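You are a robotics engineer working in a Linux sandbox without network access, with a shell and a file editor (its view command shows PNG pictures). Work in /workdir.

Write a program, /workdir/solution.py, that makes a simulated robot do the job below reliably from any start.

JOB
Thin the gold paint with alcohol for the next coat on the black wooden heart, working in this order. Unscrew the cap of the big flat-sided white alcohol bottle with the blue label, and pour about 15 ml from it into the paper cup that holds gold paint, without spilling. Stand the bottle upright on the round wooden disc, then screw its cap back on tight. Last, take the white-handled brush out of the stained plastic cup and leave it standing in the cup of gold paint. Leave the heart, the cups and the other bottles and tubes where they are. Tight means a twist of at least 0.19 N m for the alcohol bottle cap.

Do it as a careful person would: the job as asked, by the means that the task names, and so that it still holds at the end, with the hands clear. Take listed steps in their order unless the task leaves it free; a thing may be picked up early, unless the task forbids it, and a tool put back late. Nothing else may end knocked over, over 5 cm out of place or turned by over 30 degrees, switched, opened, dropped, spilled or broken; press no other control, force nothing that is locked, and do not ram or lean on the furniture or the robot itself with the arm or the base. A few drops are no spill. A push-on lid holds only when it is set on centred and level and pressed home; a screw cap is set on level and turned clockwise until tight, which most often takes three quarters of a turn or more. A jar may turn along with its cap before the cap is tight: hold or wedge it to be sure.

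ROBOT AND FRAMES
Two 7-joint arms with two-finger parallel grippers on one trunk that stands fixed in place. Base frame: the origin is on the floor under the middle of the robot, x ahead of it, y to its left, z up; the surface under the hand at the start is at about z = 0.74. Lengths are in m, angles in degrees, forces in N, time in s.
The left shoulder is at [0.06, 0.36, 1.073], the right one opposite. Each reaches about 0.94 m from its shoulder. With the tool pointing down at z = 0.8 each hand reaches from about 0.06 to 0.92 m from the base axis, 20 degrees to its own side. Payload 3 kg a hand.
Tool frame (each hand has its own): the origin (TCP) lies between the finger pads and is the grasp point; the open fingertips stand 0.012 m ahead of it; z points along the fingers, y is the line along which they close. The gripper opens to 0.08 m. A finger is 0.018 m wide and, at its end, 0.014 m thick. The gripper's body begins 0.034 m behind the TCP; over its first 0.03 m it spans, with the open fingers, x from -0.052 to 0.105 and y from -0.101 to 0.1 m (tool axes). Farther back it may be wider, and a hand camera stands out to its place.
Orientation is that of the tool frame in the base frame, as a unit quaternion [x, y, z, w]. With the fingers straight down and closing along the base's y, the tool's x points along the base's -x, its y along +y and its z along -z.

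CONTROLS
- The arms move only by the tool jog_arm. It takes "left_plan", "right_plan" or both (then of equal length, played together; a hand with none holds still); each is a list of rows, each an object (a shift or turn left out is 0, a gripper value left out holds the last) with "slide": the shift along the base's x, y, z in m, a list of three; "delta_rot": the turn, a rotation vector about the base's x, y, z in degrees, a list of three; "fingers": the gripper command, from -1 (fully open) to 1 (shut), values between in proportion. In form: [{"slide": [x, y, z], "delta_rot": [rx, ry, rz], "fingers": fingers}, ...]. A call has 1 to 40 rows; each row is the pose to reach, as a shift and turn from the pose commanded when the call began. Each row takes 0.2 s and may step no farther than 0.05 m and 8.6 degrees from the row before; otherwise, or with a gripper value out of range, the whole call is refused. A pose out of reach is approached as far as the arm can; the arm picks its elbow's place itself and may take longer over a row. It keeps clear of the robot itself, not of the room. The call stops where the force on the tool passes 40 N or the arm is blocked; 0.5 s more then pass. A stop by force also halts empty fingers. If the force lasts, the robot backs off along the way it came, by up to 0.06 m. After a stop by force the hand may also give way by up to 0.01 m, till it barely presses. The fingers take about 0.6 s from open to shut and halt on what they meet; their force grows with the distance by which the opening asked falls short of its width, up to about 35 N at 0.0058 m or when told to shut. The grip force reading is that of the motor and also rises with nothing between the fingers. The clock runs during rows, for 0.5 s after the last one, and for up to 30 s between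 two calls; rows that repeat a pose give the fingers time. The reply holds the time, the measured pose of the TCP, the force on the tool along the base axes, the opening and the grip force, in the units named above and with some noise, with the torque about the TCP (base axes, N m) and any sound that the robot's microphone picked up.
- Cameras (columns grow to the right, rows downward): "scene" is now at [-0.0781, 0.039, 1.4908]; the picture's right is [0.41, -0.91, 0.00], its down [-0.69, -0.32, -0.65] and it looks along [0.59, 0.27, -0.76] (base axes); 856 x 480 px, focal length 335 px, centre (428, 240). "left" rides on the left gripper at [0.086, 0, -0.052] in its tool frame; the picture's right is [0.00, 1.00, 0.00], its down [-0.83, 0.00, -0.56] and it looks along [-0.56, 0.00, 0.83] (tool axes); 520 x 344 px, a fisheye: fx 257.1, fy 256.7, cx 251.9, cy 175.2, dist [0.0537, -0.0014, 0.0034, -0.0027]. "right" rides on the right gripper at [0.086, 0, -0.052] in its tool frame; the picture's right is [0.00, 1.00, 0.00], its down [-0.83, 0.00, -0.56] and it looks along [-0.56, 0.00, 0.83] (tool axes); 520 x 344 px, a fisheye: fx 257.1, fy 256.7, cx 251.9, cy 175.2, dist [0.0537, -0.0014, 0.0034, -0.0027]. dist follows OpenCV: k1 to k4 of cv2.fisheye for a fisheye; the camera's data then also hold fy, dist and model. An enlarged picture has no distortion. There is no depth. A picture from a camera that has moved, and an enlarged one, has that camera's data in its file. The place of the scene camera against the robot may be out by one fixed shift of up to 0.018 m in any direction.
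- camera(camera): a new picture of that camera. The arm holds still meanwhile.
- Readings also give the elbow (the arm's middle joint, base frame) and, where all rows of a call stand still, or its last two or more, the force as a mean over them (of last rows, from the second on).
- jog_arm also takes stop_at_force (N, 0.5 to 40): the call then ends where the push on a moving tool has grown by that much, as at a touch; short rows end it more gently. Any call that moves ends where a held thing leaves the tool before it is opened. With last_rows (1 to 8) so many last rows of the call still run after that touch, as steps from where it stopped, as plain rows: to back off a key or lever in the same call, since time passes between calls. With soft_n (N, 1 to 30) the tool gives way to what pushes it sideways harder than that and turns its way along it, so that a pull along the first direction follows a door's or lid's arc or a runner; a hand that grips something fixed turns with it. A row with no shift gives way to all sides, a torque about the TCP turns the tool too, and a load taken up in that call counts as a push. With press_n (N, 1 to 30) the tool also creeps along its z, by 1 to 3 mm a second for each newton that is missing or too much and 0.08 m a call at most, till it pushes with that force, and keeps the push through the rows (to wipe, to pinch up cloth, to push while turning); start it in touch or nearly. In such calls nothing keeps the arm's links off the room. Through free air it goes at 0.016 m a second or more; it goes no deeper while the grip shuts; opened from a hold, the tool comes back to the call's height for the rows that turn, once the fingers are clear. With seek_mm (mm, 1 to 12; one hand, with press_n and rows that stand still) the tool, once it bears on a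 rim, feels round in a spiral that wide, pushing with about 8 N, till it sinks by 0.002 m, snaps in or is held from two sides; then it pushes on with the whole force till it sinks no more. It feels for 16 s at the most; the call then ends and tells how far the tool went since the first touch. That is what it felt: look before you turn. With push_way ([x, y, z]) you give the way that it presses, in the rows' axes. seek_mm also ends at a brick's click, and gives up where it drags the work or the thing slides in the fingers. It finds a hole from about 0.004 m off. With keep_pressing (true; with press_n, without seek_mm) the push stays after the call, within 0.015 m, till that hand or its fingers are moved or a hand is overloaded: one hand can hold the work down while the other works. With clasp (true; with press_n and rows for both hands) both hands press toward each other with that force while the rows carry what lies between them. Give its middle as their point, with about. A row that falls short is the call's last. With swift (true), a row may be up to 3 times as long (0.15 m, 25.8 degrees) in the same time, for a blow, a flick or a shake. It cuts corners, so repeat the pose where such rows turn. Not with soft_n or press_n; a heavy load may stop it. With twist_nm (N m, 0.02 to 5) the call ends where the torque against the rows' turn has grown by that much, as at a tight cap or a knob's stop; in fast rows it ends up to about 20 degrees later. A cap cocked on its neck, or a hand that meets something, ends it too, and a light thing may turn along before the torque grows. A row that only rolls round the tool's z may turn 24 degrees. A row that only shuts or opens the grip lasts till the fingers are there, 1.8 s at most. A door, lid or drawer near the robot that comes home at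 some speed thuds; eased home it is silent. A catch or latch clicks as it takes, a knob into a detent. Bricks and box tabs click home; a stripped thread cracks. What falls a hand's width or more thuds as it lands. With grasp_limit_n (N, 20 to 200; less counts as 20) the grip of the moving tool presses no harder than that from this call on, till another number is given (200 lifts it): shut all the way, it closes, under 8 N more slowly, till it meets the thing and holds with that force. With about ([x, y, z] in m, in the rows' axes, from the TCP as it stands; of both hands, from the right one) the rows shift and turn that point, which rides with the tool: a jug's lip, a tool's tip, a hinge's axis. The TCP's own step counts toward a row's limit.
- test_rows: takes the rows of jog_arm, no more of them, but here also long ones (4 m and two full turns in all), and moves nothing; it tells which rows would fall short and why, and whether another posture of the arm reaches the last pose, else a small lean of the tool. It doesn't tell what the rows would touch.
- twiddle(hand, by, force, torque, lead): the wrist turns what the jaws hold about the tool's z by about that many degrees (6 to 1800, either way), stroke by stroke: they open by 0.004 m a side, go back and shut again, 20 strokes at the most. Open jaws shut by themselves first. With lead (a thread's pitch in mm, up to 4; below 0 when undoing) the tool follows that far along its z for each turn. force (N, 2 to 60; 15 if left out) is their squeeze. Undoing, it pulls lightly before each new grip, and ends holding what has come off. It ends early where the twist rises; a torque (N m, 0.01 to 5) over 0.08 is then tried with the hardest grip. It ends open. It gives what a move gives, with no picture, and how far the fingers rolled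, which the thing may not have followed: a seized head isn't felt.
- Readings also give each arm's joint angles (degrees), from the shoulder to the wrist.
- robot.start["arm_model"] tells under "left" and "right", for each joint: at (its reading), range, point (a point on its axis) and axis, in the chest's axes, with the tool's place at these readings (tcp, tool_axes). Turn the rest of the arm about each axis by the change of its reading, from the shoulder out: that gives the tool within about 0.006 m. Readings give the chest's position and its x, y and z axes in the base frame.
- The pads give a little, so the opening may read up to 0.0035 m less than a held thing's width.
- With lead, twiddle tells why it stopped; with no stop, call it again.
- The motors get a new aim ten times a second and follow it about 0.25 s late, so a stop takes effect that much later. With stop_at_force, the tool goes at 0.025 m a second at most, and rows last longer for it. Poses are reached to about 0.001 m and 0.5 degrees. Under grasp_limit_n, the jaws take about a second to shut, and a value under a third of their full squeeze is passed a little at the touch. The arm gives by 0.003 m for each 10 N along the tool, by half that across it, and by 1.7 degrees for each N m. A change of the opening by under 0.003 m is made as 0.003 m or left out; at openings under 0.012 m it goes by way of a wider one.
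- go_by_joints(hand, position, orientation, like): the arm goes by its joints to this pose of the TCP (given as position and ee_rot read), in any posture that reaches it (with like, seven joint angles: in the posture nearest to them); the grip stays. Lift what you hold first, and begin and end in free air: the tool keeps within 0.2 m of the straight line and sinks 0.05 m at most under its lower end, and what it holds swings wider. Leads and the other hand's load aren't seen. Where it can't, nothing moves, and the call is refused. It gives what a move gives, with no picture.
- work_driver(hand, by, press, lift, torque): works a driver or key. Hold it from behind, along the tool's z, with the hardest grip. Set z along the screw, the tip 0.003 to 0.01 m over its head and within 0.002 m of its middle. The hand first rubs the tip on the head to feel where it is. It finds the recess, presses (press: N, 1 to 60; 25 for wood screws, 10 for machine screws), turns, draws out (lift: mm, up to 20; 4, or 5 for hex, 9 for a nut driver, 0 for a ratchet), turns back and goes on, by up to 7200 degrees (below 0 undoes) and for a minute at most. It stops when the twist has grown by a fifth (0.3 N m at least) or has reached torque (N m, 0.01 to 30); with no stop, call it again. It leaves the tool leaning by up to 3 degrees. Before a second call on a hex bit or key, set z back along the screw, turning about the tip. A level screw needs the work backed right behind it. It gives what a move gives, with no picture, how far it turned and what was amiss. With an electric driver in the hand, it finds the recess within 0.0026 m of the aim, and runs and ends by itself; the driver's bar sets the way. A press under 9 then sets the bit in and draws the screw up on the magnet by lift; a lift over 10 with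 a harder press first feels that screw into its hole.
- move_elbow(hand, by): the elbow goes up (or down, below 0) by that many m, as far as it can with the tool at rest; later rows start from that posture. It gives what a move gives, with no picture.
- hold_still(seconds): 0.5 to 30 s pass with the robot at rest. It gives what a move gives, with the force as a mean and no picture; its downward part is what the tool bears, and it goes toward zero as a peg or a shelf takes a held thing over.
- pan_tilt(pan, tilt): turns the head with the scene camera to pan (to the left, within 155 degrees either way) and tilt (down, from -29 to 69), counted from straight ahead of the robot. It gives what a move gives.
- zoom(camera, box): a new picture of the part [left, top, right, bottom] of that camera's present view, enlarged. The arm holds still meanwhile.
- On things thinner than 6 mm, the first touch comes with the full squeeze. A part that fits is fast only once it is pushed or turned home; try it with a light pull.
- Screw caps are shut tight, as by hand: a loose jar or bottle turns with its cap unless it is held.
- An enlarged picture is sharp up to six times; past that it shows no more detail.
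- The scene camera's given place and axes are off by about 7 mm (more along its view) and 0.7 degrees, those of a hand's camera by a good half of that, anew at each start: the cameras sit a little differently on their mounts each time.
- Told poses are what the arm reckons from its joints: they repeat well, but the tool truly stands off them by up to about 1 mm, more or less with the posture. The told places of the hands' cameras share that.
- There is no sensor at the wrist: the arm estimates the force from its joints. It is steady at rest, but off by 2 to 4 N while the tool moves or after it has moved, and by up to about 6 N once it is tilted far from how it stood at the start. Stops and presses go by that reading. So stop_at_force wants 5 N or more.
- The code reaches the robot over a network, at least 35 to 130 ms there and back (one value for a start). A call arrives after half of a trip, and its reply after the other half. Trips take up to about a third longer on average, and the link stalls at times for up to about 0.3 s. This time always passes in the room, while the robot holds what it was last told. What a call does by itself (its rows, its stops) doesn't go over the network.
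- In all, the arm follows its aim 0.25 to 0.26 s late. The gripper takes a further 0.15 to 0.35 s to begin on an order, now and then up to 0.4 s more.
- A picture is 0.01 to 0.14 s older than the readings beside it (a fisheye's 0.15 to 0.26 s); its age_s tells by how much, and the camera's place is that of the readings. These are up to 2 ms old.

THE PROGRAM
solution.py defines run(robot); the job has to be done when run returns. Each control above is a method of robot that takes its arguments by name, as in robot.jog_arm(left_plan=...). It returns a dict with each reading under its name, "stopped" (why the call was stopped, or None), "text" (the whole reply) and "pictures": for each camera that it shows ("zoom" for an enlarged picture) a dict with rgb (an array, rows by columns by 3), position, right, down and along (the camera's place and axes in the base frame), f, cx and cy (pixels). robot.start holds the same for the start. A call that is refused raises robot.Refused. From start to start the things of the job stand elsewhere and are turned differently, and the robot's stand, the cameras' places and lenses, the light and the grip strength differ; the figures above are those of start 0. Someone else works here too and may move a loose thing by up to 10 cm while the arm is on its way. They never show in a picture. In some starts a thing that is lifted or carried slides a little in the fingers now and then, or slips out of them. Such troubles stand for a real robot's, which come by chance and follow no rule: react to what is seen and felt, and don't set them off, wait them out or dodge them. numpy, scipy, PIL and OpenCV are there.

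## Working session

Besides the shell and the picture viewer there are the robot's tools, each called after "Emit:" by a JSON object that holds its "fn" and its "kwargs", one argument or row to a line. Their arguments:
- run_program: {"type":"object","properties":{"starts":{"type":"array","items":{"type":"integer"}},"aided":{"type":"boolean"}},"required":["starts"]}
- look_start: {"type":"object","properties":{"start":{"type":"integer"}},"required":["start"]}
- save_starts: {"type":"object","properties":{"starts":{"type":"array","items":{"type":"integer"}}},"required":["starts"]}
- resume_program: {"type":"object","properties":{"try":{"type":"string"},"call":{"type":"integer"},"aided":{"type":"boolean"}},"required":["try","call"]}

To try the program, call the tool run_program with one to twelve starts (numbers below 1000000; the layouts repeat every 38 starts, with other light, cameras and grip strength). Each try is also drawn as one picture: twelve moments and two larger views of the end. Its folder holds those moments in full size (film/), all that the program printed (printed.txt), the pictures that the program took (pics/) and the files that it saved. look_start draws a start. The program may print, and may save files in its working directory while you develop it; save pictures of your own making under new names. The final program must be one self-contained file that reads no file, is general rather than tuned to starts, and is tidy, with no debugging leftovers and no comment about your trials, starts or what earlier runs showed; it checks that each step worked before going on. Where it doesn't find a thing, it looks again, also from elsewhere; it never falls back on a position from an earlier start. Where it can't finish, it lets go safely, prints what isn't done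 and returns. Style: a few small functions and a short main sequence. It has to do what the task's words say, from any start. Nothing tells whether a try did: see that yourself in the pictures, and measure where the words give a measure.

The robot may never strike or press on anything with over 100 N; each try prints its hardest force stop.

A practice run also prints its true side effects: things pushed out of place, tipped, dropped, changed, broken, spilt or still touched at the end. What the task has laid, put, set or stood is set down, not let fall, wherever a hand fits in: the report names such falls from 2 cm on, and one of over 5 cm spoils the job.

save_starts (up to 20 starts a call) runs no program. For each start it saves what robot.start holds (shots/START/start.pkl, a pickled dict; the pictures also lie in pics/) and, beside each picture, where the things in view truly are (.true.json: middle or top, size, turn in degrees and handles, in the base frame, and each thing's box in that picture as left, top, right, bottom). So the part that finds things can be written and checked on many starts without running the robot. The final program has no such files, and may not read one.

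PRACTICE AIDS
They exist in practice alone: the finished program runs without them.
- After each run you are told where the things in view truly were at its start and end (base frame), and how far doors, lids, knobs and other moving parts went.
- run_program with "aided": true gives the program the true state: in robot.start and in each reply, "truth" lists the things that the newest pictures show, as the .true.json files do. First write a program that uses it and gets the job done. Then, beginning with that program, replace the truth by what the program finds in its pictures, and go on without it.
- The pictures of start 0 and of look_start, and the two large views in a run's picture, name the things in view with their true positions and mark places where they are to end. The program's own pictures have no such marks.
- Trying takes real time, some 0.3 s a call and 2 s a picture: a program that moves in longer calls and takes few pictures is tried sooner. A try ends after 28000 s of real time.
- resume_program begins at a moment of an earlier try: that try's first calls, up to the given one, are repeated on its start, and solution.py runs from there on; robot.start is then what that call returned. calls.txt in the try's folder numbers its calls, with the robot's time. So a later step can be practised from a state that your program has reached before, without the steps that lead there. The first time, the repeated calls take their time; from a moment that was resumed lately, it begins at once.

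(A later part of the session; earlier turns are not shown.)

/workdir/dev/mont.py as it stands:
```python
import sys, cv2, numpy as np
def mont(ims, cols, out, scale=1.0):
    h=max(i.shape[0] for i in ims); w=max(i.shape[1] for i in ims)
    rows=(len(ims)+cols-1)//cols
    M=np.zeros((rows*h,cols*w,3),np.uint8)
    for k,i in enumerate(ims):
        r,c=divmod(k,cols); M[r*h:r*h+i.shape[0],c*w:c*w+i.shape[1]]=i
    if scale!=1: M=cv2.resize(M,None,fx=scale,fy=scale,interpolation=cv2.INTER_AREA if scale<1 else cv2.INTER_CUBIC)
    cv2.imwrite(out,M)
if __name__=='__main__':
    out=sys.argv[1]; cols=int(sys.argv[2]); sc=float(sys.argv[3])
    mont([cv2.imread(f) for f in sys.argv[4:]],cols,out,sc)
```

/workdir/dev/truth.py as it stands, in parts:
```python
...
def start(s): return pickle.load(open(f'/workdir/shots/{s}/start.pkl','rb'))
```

View /workdir/dev/m0.png

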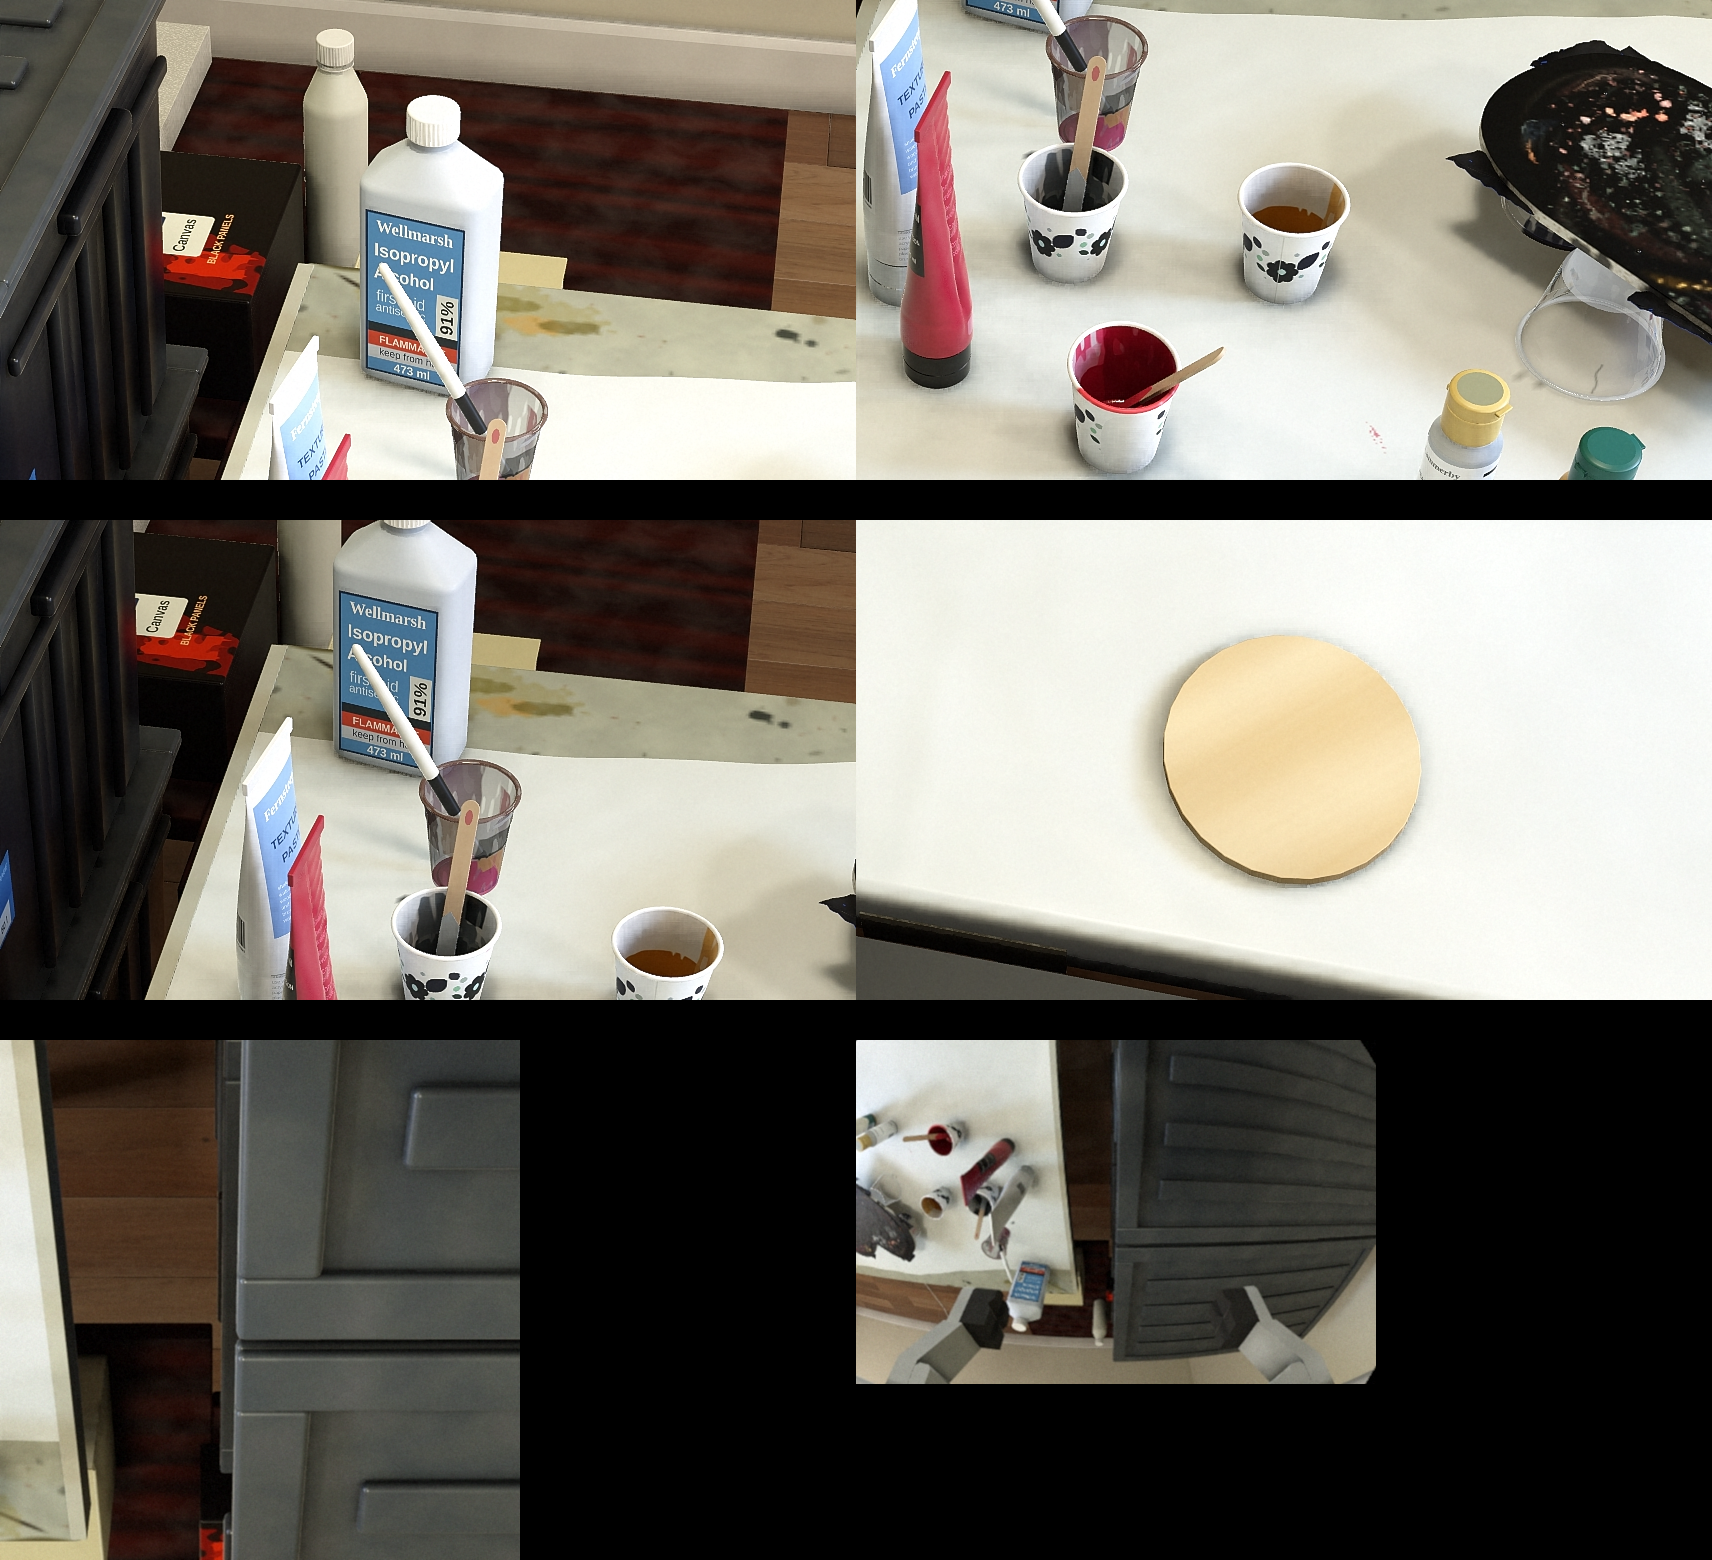

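```bash
cd /workdir; cat > dev/lib.py <<'E'
import numpy as np, json, time
from scipy.spatial.transform import Rotation as Rot
np.set_printoptions(precision=4,suppress=True,linewidth=150)
def unit(v): v=np.asarray(v,float); return v/np.linalg.norm(v)
def pose(p,R):
    T=np.eye(4); T[:3,:3]=R; T[:3,3]=p; return T
def rot(axis,deg): return Rot.from_rotvec(unit(axis)*np.radians(deg)).as_matrix()
DOWN=np.diag([-1.,1,-1])
def tool(az,pitch,flip=False):
    """tool z points to azimuth az, pitch degrees below horizontal; camera up (flip False) or down"""
    z=np.array([np.cos(np.radians(pitch)),0,-np.sin(np.radians(pitch))]); x=np.array([np.sin(np.radians(pitch)),0,np.cos(np.radians(pitch))])
    if flip: x=-x
    return rot([0,0,1],az)@np.stack([x,np.cross(z,x),z],1)
def cam_look(eye,target,up):
    """tool pose so that hand camera at eye looks at target; tool x roughly along up"""
    a=unit(np.array(target)-eye); r=unit(np.cross(a,up)); d=np.cross(a,r)
    C=np.stack([r,d,a],1)
    Ct=np.array([[0,1,0],[-0.8268,0,-0.5626],[-0.5626,0,0.8268]]).T
    R=C@Ct.T
    return pose(np.array(eye)-R@[0.086,0,-0.052],Rot.from_matrix(R).as_matrix())
def proj(p,X):
    d=np.asarray(X,float)-p['position']
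    x,y,z=d@p['right'],d@p['down'],d@p['along']
    if p.get('model')=='fisheye':
        r=np.hypot(x,y)+1e-12; t=np.arctan2(r,z); k=p['dist']; td=t*(1+k[0]*t**2+k[1]*t**4+k[2]*t**6+k[3]*t**8)
        return np.stack([p['cx']+p['f']*td*x/r,p['cy']+p['fy']*td*y/r],-1)
    return np.stack([p['cx']+p['f']*x/z,p['cy']+p['f']*y/z],-1)
class Bot:
    def __init__(s,robot):
        s.r=robot; s.last=dict(robot.start); s.log=open('log.jsonl','w'); s.T={}; s.upd(robot.start)
    def upd(s,r):
        s.last.update(r)
        for t in r.get('truth') or []: s.T[t['name']]=t
        return r
    def call(s,name,**k):
        r=getattr(s.r,name)(**k); s.upd(r)
        s.log.write(json.dumps({'name':name,'args':k,'r':{a:b for a,b in r.items() if a not in('pictures',)}},default=lambda o:np.asarray(o).tolist())+'\n'); s.log.flush()
        if r.get('stopped'): print('  STOPPED',name,r['stopped'])
        return r
    def P(s,h): return pose(s.last[h+'_position'],Rot.from_quat(s.last[h+'_ee_rot']).as_matrix())
    def q(s,h): return np.array(s.last[h+'_joint angles'])
    def show(s,h,tag=''):
        L=s.last; print(tag,h,'t',L['clock'],'p',L[h+'_position'],'q',L[h+'_joint angles'],'F',L[h+'_wrist_force'],'T',L[h+'_ft_torque'],'open',L[h+'_opening'],'gf',L[h+'_grip_force'])
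    def rows(s,A,B,step=0.04,ang=7):
        d=B[:3,3]-A[:3,3]; w=Rot.from_matrix(B[:3,:3]@A[:3,:3].T).as_rotvec(degrees=True)
        n=int(max(1,np.ceil(np.linalg.norm(d)/step),np.ceil(np.linalg.norm(w)/ang)))
        return d,w,n
    def move(s,h,B,step=0.04,ang=7,fingers=None,**k):
        d,w,n=s.rows(s.P(h),B,step,ang); done=0
        while done<n:
            m=min(40,n-done)
            rows=[{'slide':(d*(i+1)/n).tolist(),'delta_rot':(w*(i+1)/n).tolist()} for i in range(m)]
            if fingers is not None:
                for r in rows: r['fingers']=fingers
            r=s.call('jog_arm',**{h+'_plan':rows},**k); done+=m
            if r['stopped']: break
        e=np.linalg.norm(s.P(h)[:3,3]-B[:3,3]); a=np.degrees(Rot.from_matrix(B[:3,:3]@s.P(h)[:3,:3].T).magnitude())
        if e>0.003 or a>1: print('  move err',h,round(e,4),round(a,1),r['text'].split('head pan')[0][-300:] if e>0.01 else '')
        return r
    def shift(s,h,d,**k):
        B=s.P(h); B[:3,3]+=d; return s.move(h,B,**k)
    def grip(s,h,f,**k): return s.call('jog_arm',**{h+'_plan':[{'fingers':f}]},**k)
    def cam(s,c): return s.call('camera',camera=c)['pictures'][c]
    def zoom(s,c,X,half,p=None):
        p=p or s.cam(c); u,v=proj(p,X); H,W=p['rgb'].shape[:2]
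        hw=half if c!='scene' else half*W/H
        b=[int(max(0,u-hw)),int(max(0,v-half)),int(min(W,u+hw)),int(min(H,v+half))]
        return s.call('zoom',camera=c,box=b)['pictures']['zoom']
    def joints(s,h,B,like=None):
        k={} if like is None else {'like':[float(x) for x in like]}
        return s.call('go_by_joints',hand=h,position=B[:3,3].tolist(),orientation=Rot.from_matrix(B[:3,:3]).as_quat().tolist(),**k)
E
cat > solution.py <<'E'
import sys; sys.path.insert(0,'/workdir/dev')
from lib import *
def run(robot):
    b=Bot(robot)
    b.move('left',pose([0.45,0.40,1.2],DOWN))
    b.move('right',pose([0.45,-0.12,1.12],DOWN)); b.show('right')
    b.move('left',cam_look(np.array([0.45,0.33,1.17]),[0.45,-0.12,1.17],[0,0,-1])); b.show('left')
    b.zoom('left',[0.45,-0.12,1.22],110)
    b.move('right',pose([0.45,-0.12,1.12],rot([0,0,1],90)@DOWN)); b.show('right')
    b.zoom('left',[0.45,-0.12,1.22],110)
    b.move('left',pose([0.45,0.40,1.2],DOWN))
    b.move('right',pose([0.45,-0.3,1.15],DOWN))
    B=np.array(b.T['alcohol bottle']['centre'])
    for eye in ([0.62,0.2,1.12],[0.75,0.0,1.1],[0.78,0.3,1.1]):
        b.move('left',cam_look(np.array(eye),B,[0,0,1])); b.show('left')
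        b.zoom('left',B,80)
        print(b.last['truth'])
E
```

```text
(no output)
```

Emit:
{"fn": "run_program", "kwargs": {
  "starts": [13],
  "aided": true
}}

```text
start 13: the program ran to its end; ended at 25 s after 19 calls; force stops 0; side effects: none; picture: runs/004_start13/film.png
truly, at the start (base frame, m): alcohol bottle middle [0.93, 0.114, 0.823], turned 92.0 degrees; gold paint cup middle [0.499, 0.133, 0.768], turned 99.0 degrees; round blank middle [0.35, -0.15, 0.743], turned -14.0 degrees; art brush middle [0.822, 0.133, 0.814], turned 179.0 degrees; gold paint flip lid middle [0.532, -0.154, 0.836], turned to -0.0 degrees (shut 0.0, open 150.0); pearl paint flip lid middle [0.557, -0.098, 0.836], turned to -0.0 degrees (shut 0.0, open 150.0); gold paint cap middle [0.532, -0.154, 0.824], turned -1.0 degrees; pearl paint cap middle [0.557, -0.098, 0.824], turned -5.0 degrees; gold paint bottle middle [0.532, -0.154, 0.784], turned -1.0 degrees; pearl paint bottle middle [0.557, -0.098, 0.784], turned -5.0 degrees; texture paste tube middle [0.68, 0.189, 0.837], turned 169.0 degrees; red paint tube middle [0.623, 0.16, 0.83], turned 173.0 degrees; red stir stick middle [0.577, 0.046, 0.791], turned -20.0 degrees; portion cup middle [0.694, -0.17, 0.766], turned 161.0 degrees; tote lid middle [0.525, 0.645, 0.886], turned -90.0 degrees; portion cup middle [0.691, -0.299, 0.766], turned 157.0 degrees
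truly, at the end (base frame, m): alcohol bottle middle [0.93, 0.114, 0.823], turned 92.0 degrees; gold paint cup middle [0.499, 0.133, 0.768], turned 99.0 degrees; round blank middle [0.35, -0.15, 0.743], turned -14.0 degrees; art brush middle [0.822, 0.133, 0.814], turned 179.0 degrees; texture paste tube middle [0.68, 0.189, 0.837], turned 169.0 degrees; alcohol bottle cap middle [0.93, 0.114, 0.902], turned 92.0 degrees; red paint tube middle [0.623, 0.16, 0.83], turned 173.0 degrees; silver stir stick middle [0.732, 0.104, 0.791], turned 87.0 degrees; tube cap middle [0.68, 0.189, 0.754], turned 169.0 degrees; stained cup middle [0.822, 0.108, 0.771], turned -21.0 degrees; silver paint cup middle [0.714, 0.105, 0.768], turned -14.0 degrees; tube cap middle [0.623, 0.16, 0.751], turned 173.0 degrees; gold paint flip lid middle [0.532, -0.154, 0.836], turned to -0.0 degrees (shut 0.0, open 150.0); gold paint cap middle [0.532, -0.154, 0.824], turned -1.0 degrees; red stir stick middle [0.577, 0.046, 0.791], turned -20.0 degrees; red paint cup middle [0.585, 0.061, 0.768], turned -6.0 degrees
truly, parts that move: gold paint flip lid turns from 0 (shut) to 150 (open) degrees: -0 at the start, -0 to -0 on the way, -0 at the end; pearl paint flip lid turns from 0 (shut) to 150 (open) degrees: -0 at the start, -0 to -0 on the way, -0 at the end
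29.9, -7.2, 101.8, 105.4, 55.4, 50.0] F [2.4, -1.2, 0.1] T [-0.21, -0.2, 0.19] open 0.0799 gf 0.0
[{'name': 'alcohol bottle', 'centre': [0.93, 0.114, 0.823], 'size': [0.076, 0.051, 0.166], 'yaw': 92.0, 'tilt': 0, 'foot_top_z': [0.74, 0.906]}, {'name': 'gold paint cup', 'centre': [0.499, 0.133, 0.768], 'size': [0.054, 0.054, 0.056], 'yaw': 99.0, 'tilt': 0, 'foot_top_z': [0.74, 0.796]}, {'name': 'round blank', 'centre': [0.35, -0.15, 0.743], 'size': [0.1, 0.1, 0.006], 'yaw': -14.0, 'tilt': 0, 'foot_top_z': [0.74, 0.746]}, {'name': 'art brush', 'centre': [0.822, 0.133, 0.814], 'size': [0.008, 0.008, 0.16], 'yaw': 179.0, 'tilt': 30, 'foot_top_z': [0.743, 0.885]}, {'name': 'texture paste tube', 'centre': [0.68, 0.189, 0.837], 'size': [0.055, 0.039, 0.157], 'yaw': 169.0, 'tilt': 180, 'foot_top_z': [0.759, 0.916]}, {'name': 'alcohol bottle cap', 'centre': [0.93, 0.114, 0.902], 'size': [0.029, 0.029, 0.015], 'yaw': 92.0, 'tilt': 0, 'foot_top_z': [0.894, 0.909]}, {'name': 'red paint tube', 'centre': [0.623, 0.16, 0.83], 'size': [0.045, 0.037, 0.157], 'yaw': 173.0, 'tilt': 180, 'foot_top_z': [0.752, 0.909]}, {'name': 'silver stir stick', 'centre': [0.732, 0.104, 0.791], 'size': [0.01, 0.002, 0.114], 'yaw': 87.0, 'tilt': 36, 'foot_top_z': [0.744, 0.838]}, {'name': 'tube cap', 'centre': [0.68, 0.189, 0.754], 'size': [0.037, 0.037, 0.029], 'yaw': 169.0, 'tilt': 180, 'foot_top_z': [0.74, 0.769]}, {'name': 'stained cup', 'centre': [0.822, 0.108, 0.771], 'size': [0.052, 0.052, 0.061], 'yaw': -21.0, 'tilt': 0, 'foot_top_z': [0.74, 0.801]}, {'name': 'silver paint cup', 'centre': [0.714, 0.105, 0.768], 'size': [0.054, 0.054, 0.056], 'yaw': -14.0, 'tilt': 0, 'foot_top_z': [0.74, 0.796]}, {'name': 'tube cap', 'centre': [0.623, 0.16, 0.751], 'size': [0.035, 0.035, 0.022], 'yaw': 173.0, 'tilt':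 180, 'foot_top_z': [0.74, 0.762]}, {'name': 'gold paint flip lid', 'centre': [0.532, -0.154, 0.836], 'handles': [[0.541, -0.166, 0.837]], 'moves': 'turns', 'axis': [-0.82, -0.57, 0.0], 'pivot': [0.524, -0.142, 0.832], 'now': -0.0, 'shut_open': [0.0, 150.0]}, {'name': 'gold paint cap', 'centre': [0.532, -0.154, 0.824], 'size': [0.027, 0.027, 0.016], 'yaw': -1.0, 'tilt': 0, 'foot_top_z': [0.816, 0.831]}, {'name': 'red stir stick', 'centre': [0.577, 0.046, 0.791], 'size': [0.01, 0.002, 0.114], 'yaw': -20.0, 'tilt': 36, 'foot_top_z': [0.744, 0.838]}, {'name': 'red paint cup', 'centre': [0.585, 0.061, 0.768], 'size': [0.056, 0.052, 0.056], 'yaw': -6.0, 'tilt': 0, 'foot_top_z': [0.74, 0.796]}]
```

```bash
cd /workdir; grep -v "^\[{" runs/004_start13/printed.txt; ls runs/004_start13/pics; python3 dev/mont.py dev/m0.png 3 1 runs/004_start13/pics/*zoom.png
```

```text
 right t 2.6 p [0.4498, -0.12, 1.1201] q [20.8, -17.8, 9.9, 130.2, 3.1, 67.3, 29.1] F [-0.6, 1.1, 0.6] T [0.01, -0.18, -0.05] open 0.0799 gf 0.0
 left t 6.1 p [0.4501, 0.2383, 1.2124] q [40.4, -39.0, -35.8, 139.6, 36.0, 67.3, -93.4] F [4.1, -0.6, -0.1] T [0.0, 0.03, -0.05] open 0.0799 gf 0.0
 right t 9.5 p [0.45, -0.1196, 1.1202] q [31.5, -17.3, 0.1, 130.0, 0.0, 67.5, -58.7] F [-2.2, -0.1, 0.9] T [0.01, -0.31, -0.06] open 0.0799 gf 0.1
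  move err left 0.025 12.2 99
right_grip_force: 0.0
right_joint angles: [8.4, -29.8, 0.3, 136.5, 0.2, 73.2, 8.8]
right_elbow: [-0.025, -0.3722, 1.3878]
left joints allow a turn about the tool's z of: [210.0, -110.0]
chest position: [-0.0, -0.0002, 1.0728]
chest axes: [[1.0, -0.0001, 0.0], [0.0001, 1.0, 0.0], [0.0, 0.0, 1.0]]

 left t 21.8 p [0.6419, 0.205, 1.0395] q [12.0, 1.7, 1.4, 135.6, 163.9, 38.3, 3.0] F [1.9, -1.9, -0.9] T [-0.22, -0.16, 0.51] open 0.0799 gf 0.0
  move err left 0.2341 58.7 g: 0.0799
right_grip_force: 0.0
right_joint angles: [8.4, -29.8, 0.3, 136.5, 0.2, 73.2, 8.8]
right_elbow: [-0.025, -0.3722, 1.3878]
left joints allow a turn about the tool's z of: [210.0, -110.0]
chest position: [-0.0, -0.0002, 1.0728]
chest axes: [[1.0, 0.0, 0.0], [0.0, 1.0, 0.0], [0.0, 0.0, 1.0]]

 left t 22.7 p [0.6423, 0.2053, 1.0397] q [11.9, 1.7, 1.4, 135.5, 163.8, 38.3, 3.1] F [3.4, -0.8, 0.2] T [-0.19, -0.03, 0.19] open 0.0799 gf 0.0
 left t 24.4 p [0.7975, 0.2776, 1.0044] q [3.9, 29.9, -7.2, 101.8, 105.4, 55.4, 50.0] F [2.4, -1.2, 0.1] T [-0.21, -0.2, 0.19] open 0.0799 gf 0.0
000_left.json
000_left.png
000_right.json
000_right.png
000_scene.json
000_scene.png
005_left.json
005_left.png
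006_zoom.json
006_zoom.png
008_left.json
008_left.png
009_zoom.json
009_zoom.png
015_left.json
015_left.png
016_zoom.json
016_zoom.png
018_left.json
018_left.png
019_zoom.json
019_zoom.png
021_left.json
021_left.png
022_zoom.json
022_zoom.png
```

View /workdir/dev/m0.png

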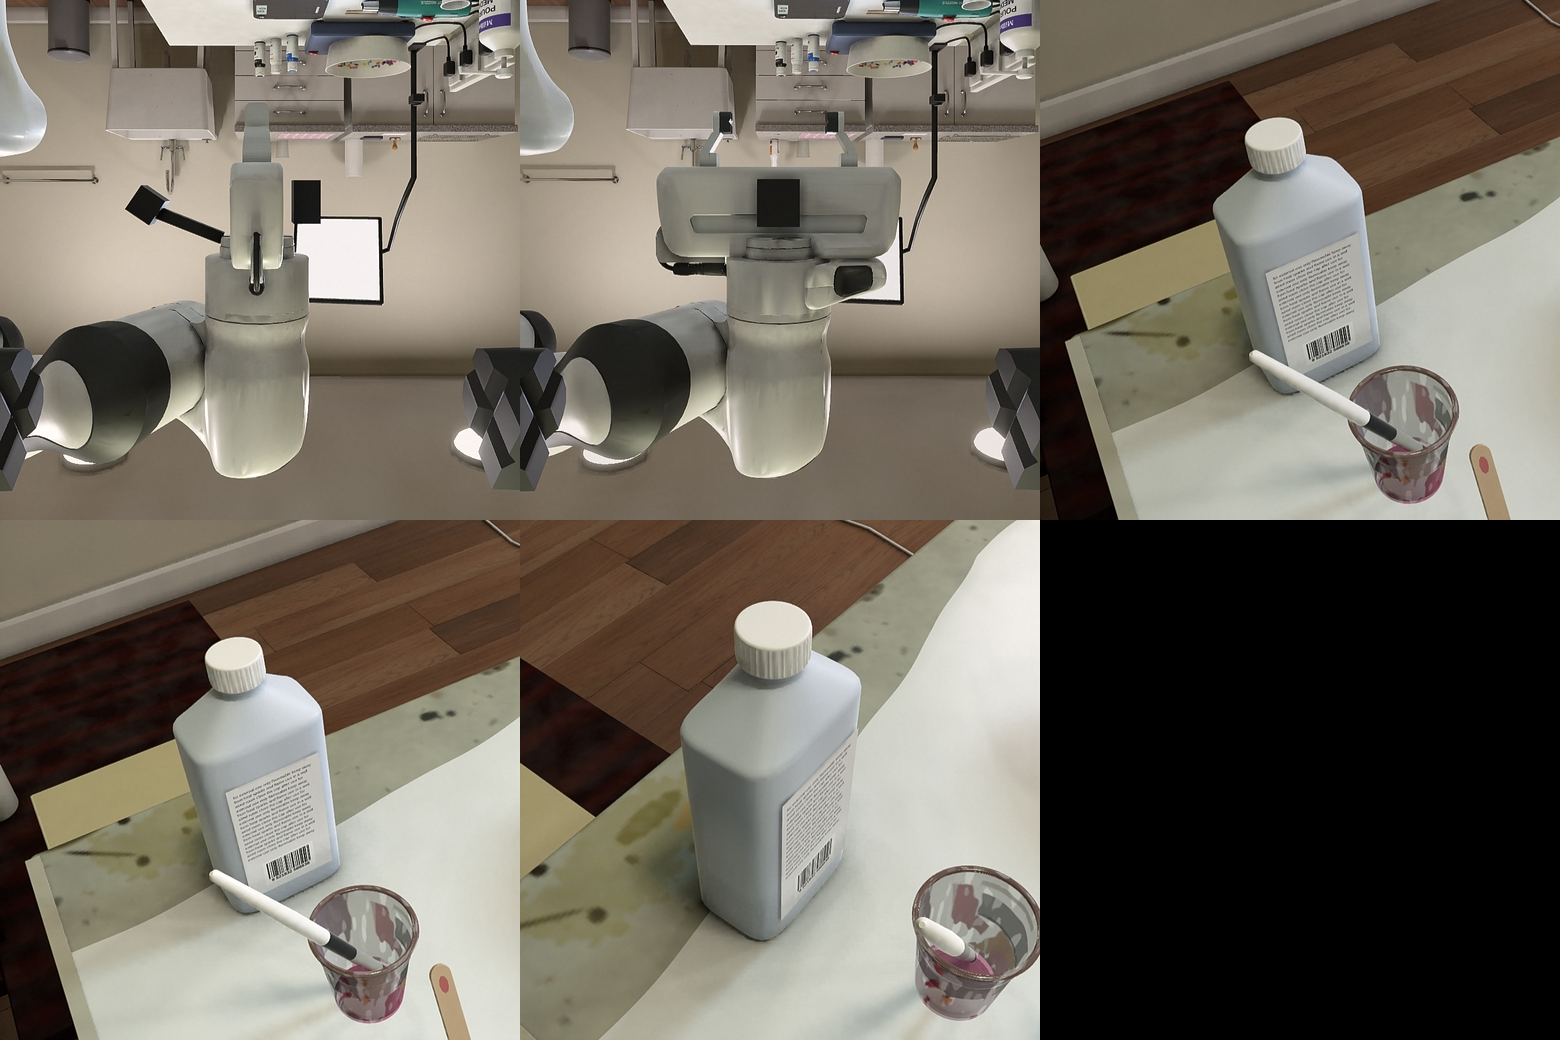

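```bash
cd /workdir; cat > dev/util.py <<'E'
import sys; sys.path.insert(0,'/workdir/dev')
import json,cv2,glob,os,numpy as np
from lib import *
def load(f):
    f=f.replace('.png','').replace('.json','')
    p=json.load(open(f+'.json')); p={k:(np.array(v) if isinstance(v,list) else v) for k,v in p.items()}
    p['rgb']=np.ascontiguousarray(cv2.imread(f+'.png')[...,::-1]); p['file']=f; return p
def rectify(p,O,U,V,ur,vr,s):
    u=np.arange(ur[0],ur[1],s); v=np.arange(vr[1],vr[0],-s)
    X=np.array(O)+u[None,:,None]*np.array(U)+v[:,None,None]*np.array(V)
    m=proj(p,X).astype(np.float32)-0.5
    im=cv2.remap(p['rgb'][...,::-1],m[...,0],m[...,1],cv2.INTER_CUBIC)
    return im
def grid(im,ur,vr,s,g=0.02):
    o=im.copy()
    for u in np.arange(np.ceil(ur[0]/g)*g,ur[1],g):
        x=int(round((u-ur[0])/s)); cv2.line(o,(x,0),(x,im.shape[0]),(0,255,0),1); cv2.putText(o,str(int(round(u*1000))),(x+1,10),0,0.33,(0,0,255),1)
    for v in np.arange(np.ceil(vr[0]/g)*g,vr[1],g):
        y=int(round((vr[1]-v)/s)); cv2.line(o,(0,y),(im.shape[1],y),(0,255,0),1); cv2.putText(o,str(int(round(v*1000))),(0,y-1),0,0.33,(0,0,255),1)
    return cv2.addWeighted(im,0.5,o,0.5,0)
def readlog(d): return [json.loads(l) for l in open(d+'/log.jsonl')]
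E
python3 - <<'E'
import sys; sys.path.insert(0,'dev')
from util import *; from mont import mont
d='runs/004_start13/pics/'
a=grid(rectify(load(d+'006_zoom'),[0.45,-0.12,1.12],[-1,0,0],[0,0,-1],(-0.13,0.2),(-0.32,0.03),0.0004),(-0.13,0.2),(-0.32,0.03),0.0004)
b=grid(rectify(load(d+'009_zoom'),[0.45,-0.12,1.12],[-1,0,0],[0,0,-1],(-0.13,0.2),(-0.32,0.03),0.0004),(-0.13,0.2),(-0.32,0.03),0.0004)
mont([a,b],2,'dev/m0.png')
E
```

```text
(no output)
```

View /workdir/dev/m0.png

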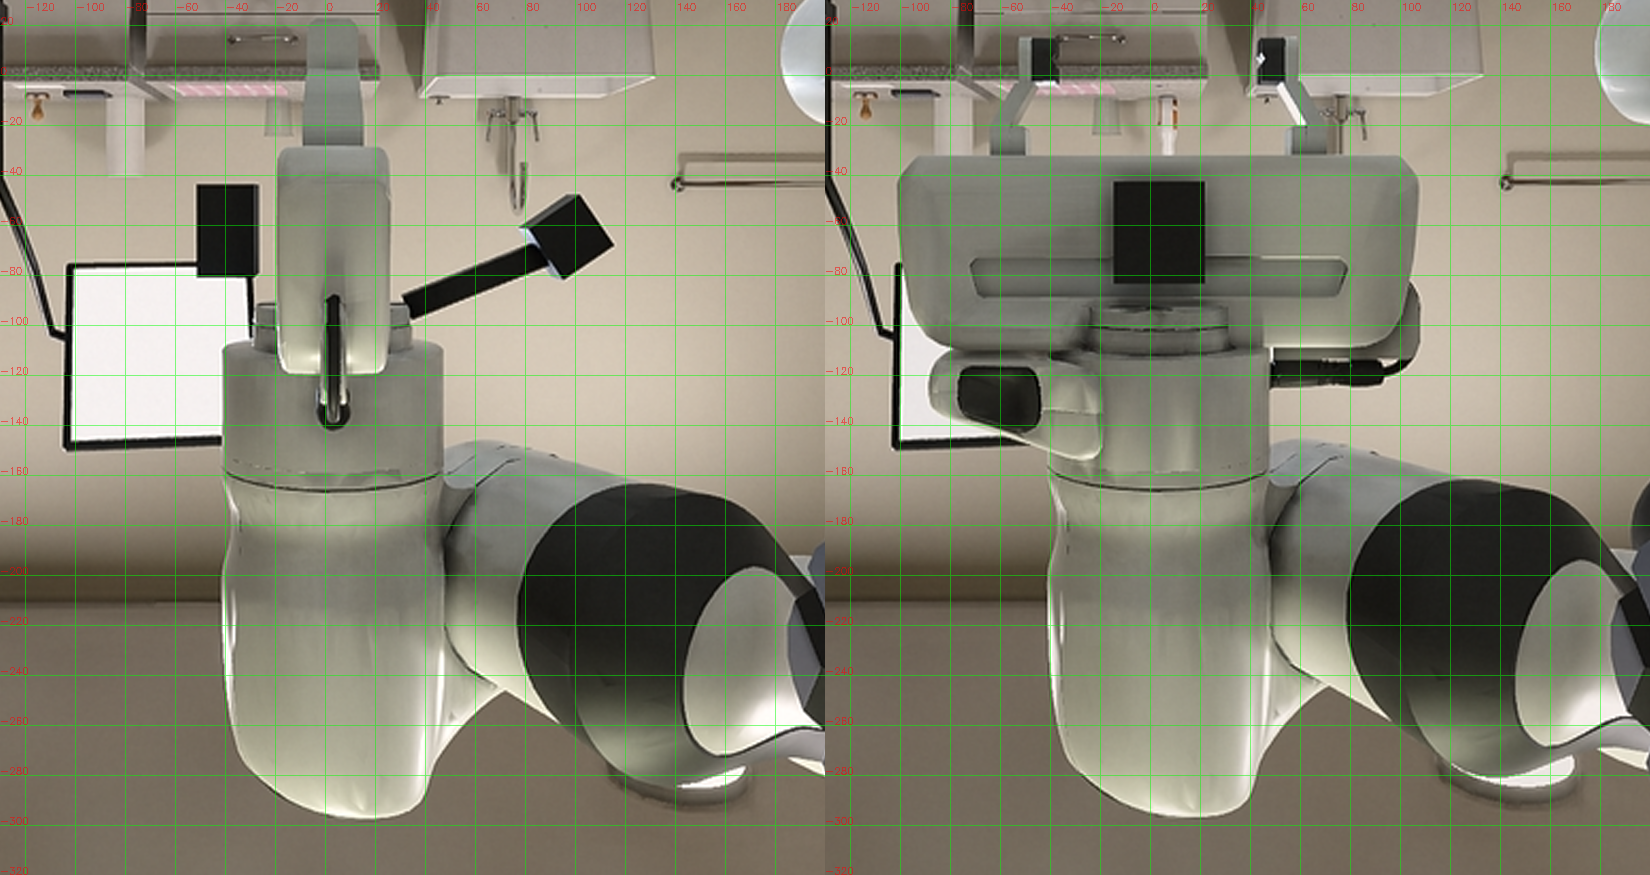

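```bash
cd /workdir; cat > dev/kin.py <<'E'
import numpy as np
from scipy.spatial.transform import Rotation as Rot
class Chain:
    def __init__(s,start,h):
        m=start['arm_model'][h]; c=np.array(start['chest position'])
        s.at=np.array(m['at']); s.lo,s.hi=np.array(m['range']).T
        s.pt=np.array(m['point'])+c; s.ax=np.array(m['axis']); s.ax/=np.linalg.norm(s.ax,axis=1)[:,None]
        s.tcp=np.array(m['tcp'])+c; s.R=Rot.from_matrix(np.array(m['tool_axes']).T).as_matrix()
        s.K=np.array([[[0,-a[2],a[1]],[a[2],0,-a[0]],[-a[1],a[0],0]] for a in s.ax]); s.KK=s.K@s.K
    def fk(s,q):
        q=np.atleast_2d(q); d=np.radians(q-s.at); n=len(q)
        R=np.broadcast_to(np.eye(3),(n,3,3)); t=np.zeros((n,3)); P=np.empty((n,7,3)); A=np.empty((n,7,3))
        for i in range(7):
            P[:,i]=R@s.pt[i]+t; A[:,i]=R@s.ax[i]
            R=R@(np.eye(3)+np.sin(d[:,i])[:,None,None]*s.K[i]+(1-np.cos(d[:,i]))[:,None,None]*s.KK[i])
            t=P[:,i]-R@s.pt[i]
        T=np.zeros((n,4,4)); T[:,:3,:3]=R@s.R; T[:,:3,3]=R@s.tcp+t; T[:,3,3]=1
        return T,P,A
    def jac(s,T,P,A): return np.concatenate([np.cross(A,T[:,None,:3,3]-P),A],2).transpose(0,2,1)
    def ik(s,G,q,it=60,rest=None,w=None,gain=0.1):
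        G=np.array(G).reshape(-1,4,4); q=np.array(np.broadcast_to(q,(len(G),7)),float)
        for k in range(it):
            T,P,A=s.fk(q); J=s.jac(T,P,A)
            e=np.concatenate([G[:,:3,3]-T[:,:3,3],Rot.from_matrix(G[:,:3,:3]@T[:,:3,:3].transpose(0,2,1)).as_rotvec()],1)
            Ji=J.transpose(0,2,1)@np.linalg.inv(J@J.transpose(0,2,1)+1e-4*np.eye(6))
            dq=np.degrees((Ji@e[...,None])[...,0])
            if rest is not None and k<it-5:
                z=gain*(rest-q)*(1 if w is None else w); dq+=z-(Ji@J@z[...,None])[...,0]
            dq/=np.maximum(1,np.abs(dq).max(1,keepdims=True)/15)
            q=np.clip(q+dq,s.lo,s.hi)
        return q,np.linalg.norm(e[:,:3],axis=1)+0.1*np.linalg.norm(e[:,3:],axis=1)
E
cat > solution.py <<'E'
import sys; sys.path.insert(0,'/workdir/dev')
from lib import *; from kin import *
def run(robot):
    b=Bot(robot); c=Chain(robot.start,'right'); h='right'
    b.move('left',pose([0.3,0.6,1.2],DOWN))
    rng=np.random.default_rng(0)
    def chk(tag):
        T=c.fk(b.q(h))[0][0]; print(tag,b.last['clock'],b.q(h),b.last[h+'_elbow'],'fkerr',(T[:3,3]-b.P(h)[:3,3]).round(4))
    for k,(p,R) in enumerate([([0.5,-0.2,1.1],tool(30,60,True)),([0.45,0.0,1.05],tool(80,20,True)),([0.45,0.0,1.05],tool(110,20,True)),([0.6,-0.1,1.05],tool(20,25,True)),([0.7,-0.1,1.05],tool(20,100,True)),([0.9,-0.3,1.05],tool(0,40,True)),([0.9,-0.3,1.05],tool(35,20,True)),([0.9,-0.3,1.05],tool(-35,20,True))]):
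        G=pose(p,R); A=b.P(h); d,w,n=b.rows(A,G)
        if k in(1,3):
            m=(n+2)//3
            for i in range(1,m+1):
                b.move(h,pose(A[:3,3]+d*i/m,Rot.from_rotvec(w*i/m,degrees=True).as_matrix()@A[:3,:3])); chk('  part')
        else: b.move(h,G)
        chk('moved %d'%k)
        b.call('jog_arm',right_plan=[{}]*10); chk(' held')
        for j in range(2):
            b.call('jog_arm',right_plan=[{'slide':[0,0,0.005*(i%2)]} for i in range(11)]); chk(' wiggled')
    G=pose([0.5,-0.2,1.1],tool(30,60,True))
    for sw in (0,40,-40):
        q,e=c.ik(G,[20,0,sw,110,0,60,0]); print('like',q,e)
        r=b.joints(h,G,q[0]); chk('gbj'); print(r['text'][-200:])
        b.call('jog_arm',right_plan=[{}]*10); chk(' held')
        b.shift(h,[0,0,0.02]); chk(' shift')
        b.shift(h,[0,0,-0.02],step=0.002); chk(' shift slow')
    for i in range(3):
        G[:3,3]+=[0.03,0,0]; q,e=c.ik(G,b.q(h)); print('like',q,e); b.joints(h,G,q[0]); chk('gbj')
    G=pose([0.5,-0.2,1.1],tool(30,60,False)); q,e=c.ik(G,[20,0,0,110,0,60,-170]); print('like',q,e); t=time.time(); b.joints(h,G,q[0]); chk('gbj'); print(time.time()-t)
E
```

```text
(no output)
```

Emit:
{"fn": "run_program", "kwargs": {
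  "starts": [13]
}}

```text
start 13: the program ran to its end; ended at 127 s after 56 calls; force stops 0; side effects: none; picture: runs/005_start13/film.png
truly, at the start (base frame, m): alcohol bottle middle [0.93, 0.114, 0.823], turned 92.0 degrees; gold paint cup middle [0.499, 0.133, 0.768], turned 99.0 degrees; round blank middle [0.35, -0.15, 0.743], turned -14.0 degrees; art brush middle [0.822, 0.133, 0.814], turned 179.0 degrees; gold paint flip lid middle [0.532, -0.154, 0.836], turned to -0.0 degrees (shut 0.0, open 150.0); pearl paint flip lid middle [0.557, -0.098, 0.836], turned to -0.0 degrees (shut 0.0, open 150.0); gold paint cap middle [0.532, -0.154, 0.824], turned -1.0 degrees; pearl paint cap middle [0.557, -0.098, 0.824], turned -5.0 degrees; gold paint bottle middle [0.532, -0.154, 0.784], turned -1.0 degrees; pearl paint bottle middle [0.557, -0.098, 0.784], turned -5.0 degrees; texture paste tube middle [0.68, 0.189, 0.837], turned 169.0 degrees; red paint tube middle [0.623, 0.16, 0.83], turned 173.0 degrees; red stir stick middle [0.577, 0.046, 0.791], turned -20.0 degrees; portion cup middle [0.694, -0.17, 0.766], turned 161.0 degrees; tote lid middle [0.525, 0.645, 0.886], turned -90.0 degrees; portion cup middle [0.691, -0.299, 0.766], turned 157.0 degrees
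truly, at the end (base frame, m): alcohol bottle middle [0.93, 0.114, 0.823], turned 92.0 degrees; gold paint cup middle [0.499, 0.133, 0.768], turned 99.0 degrees; round blank middle [0.35, -0.15, 0.743], turned -14.0 degrees; art brush middle [0.822, 0.133, 0.814], turned 179.0 degrees; gold paint flip lid middle [0.532, -0.154, 0.836], turned to -0.0 degrees (shut 0.0, open 150.0); gold paint cap middle [0.532, -0.154, 0.824], turned -1.0 degrees; pearl paint flip lid middle [0.557, -0.098, 0.836], turned to -0.0 degrees (shut 0.0, open 150.0); pearl paint cap middle [0.557, -0.098, 0.824], turned -5.0 degrees; gold paint bottle middle [0.532, -0.154, 0.784], turned -1.0 degrees; pearl paint bottle middle [0.557, -0.098, 0.784], turned -5.0 degrees; portion cup middle [0.694, -0.17, 0.766], turned 161.0 degrees; tote lid middle [0.525, 0.645, 0.886], turned -90.0 degrees; portion cup middle [0.691, -0.299, 0.766], turned 157.0 degrees; red stir stick middle [0.577, 0.046, 0.791], turned -20.0 degrees; painted heart middle [0.747, -0.257, 0.795], turned -90.0 degrees; red paint cup middle [0.585, 0.061, 0.768], turned -6.0 degrees
truly, parts that move: gold paint flip lid turns from 0 (shut) to 150 (open) degrees: -0 at the start, -0 to -0 on the way, -0 at the end; pearl paint flip lid turns from 0 (shut) to 150 (open) degrees: -0 at the start, -0 to -0 on the way, -0 at the end; alcohol sprayer trigger turns from 0 (shut) to 20 (open) degrees: -0 at the start, -0 to -0 on the way, -0 at the end
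.0001]
 shift 101.6 [ 22.8 -28.8  -3.4 150.6   7.5  28.9 -16.1] [-0.0119, -0.395, 1.3899] fkerr [-0.0004 -0.0001 -0.0002]
 shift slow 104.4 [ 23.3 -27.2  -3.8 152.5   8.1  25.4 -16.9] [-0.004, -0.393, 1.3918] fkerr [ 0.0001 -0.0006 -0.0007]
like [[  8.8585 -27.5145  11.342  151.7801  22.4158  27.1789 -27.1535]] [0.]
gbj 105.6 [  9.6 -27.4  10.6 151.8  21.7  27.  -26.6] [-0.0149, -0.3569, 1.3908] fkerr [ 0.0001 -0.0005 -0.0005]
7.0, -26.6]
right_elbow: [-0.0149, -0.3569, 1.3908]
chest position: [-0.0001, 0.0001, 1.0728]
chest axes: [[1.0, 0.0, 0.0001], [0.0, 1.0, -0.0003], [-0.0001, 0.0003, 1.0]]
head pan, tilt: [12.4, 44.5]
 held 108.1 [  9.6 -27.4  10.5 151.8  21.6  27.  -26.5] [-0.0149, -0.3569, 1.3908] fkerr [ 0.0004 -0.0008 -0.0003]
 shift 108.9 [  9.  -29.   10.5 150.   20.5  30.4 -25.5] [-0.024, -0.3581, 1.3892] fkerr [ 0.0003 -0.0007  0.0001]
 shift slow 111.7 [  9.8 -27.4  10.4 151.8  21.5  27.  -26.4] [-0.0151, -0.358, 1.391] fkerr [-0.      0.0001  0.    ]
like [[ 40.2488 -29.0758 -21.9393 152.3959 -10.5578  25.5919  -3.5748]] [0.]
gbj 113.3 [ 39.2 -28.9 -20.9 152.5  -9.5  25.5  -4.3] [0.012, -0.4371, 1.3869] fkerr [-0.0003 -0.0005 -0.0006]
2.5, -9.5, 25.5, -4.3]
right_elbow: [0.012, -0.4371, 1.3869]
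chest position: [-0.0, -0.0001, 1.0728]
chest axes: [[1.0, 0.0, 0.0], [0.0, 1.0, -0.0001], [0.0, 0.0001, 1.0]]
head pan, tilt: [12.4, 44.5]
 held 115.9 [ 39.1 -28.9 -20.8 152.4  -9.4  25.5  -4.4] [0.012, -0.4371, 1.3869] fkerr [ 0.0003 -0.0005  0.0003]
 shift 116.7 [ 38.9 -30.5 -20.  150.5  -9.2  29.   -4.2] [0.0049, -0.4408, 1.3849] fkerr [ 0.0002 -0.0001  0.0004]
 shift slow 119.5 [ 38.9 -28.8 -20.6 152.5  -9.1  25.4  -4.6] [0.0131, -0.4358, 1.387] fkerr [-0.0002 -0.0005 -0.0003]
like [[ 41.3991 -23.6033 -23.7614 147.8101  -6.7748  24.6683  -7.5976]] [0.]
gbj 120.4 [ 41.2 -23.6 -23.6 147.7  -6.5  24.8  -7.8] [0.039, -0.4221, 1.3929] fkerr [ 0.0003 -0.0005  0.0004]
like [[ 43.9968 -18.4635 -26.967  142.9596  -3.2704  24.3401 -11.3037]] [0.]
gbj 121.4 [ 43.7 -18.4 -26.7 143.   -3.   24.4 -11.5] [0.064, -0.4068, 1.3958] fkerr [-0.0002 -0.0004 -0.0001]
like [[ 46.6637 -13.2834 -30.1982 137.8421   1.4433  24.5317 -15.7553]] [0.]
gbj 122.3 [ 46.3 -13.2 -29.9 137.8   1.7  24.6 -16. ] [0.088, -0.3901, 1.3969] fkerr [ 0.0003 -0.0002  0.0002]
like [[  24.3717  -27.2928   -4.9048  152.4815    7.0684   25.358  -196.1842]] [0.]
gbj 127.3 [  26.   -27.5   -6.7  152.6    5.3   25.3 -195.1] [-0.001, -0.401, 1.391] fkerr [-0.0002  0.0001 -0.0003]
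5.004948377609253
```

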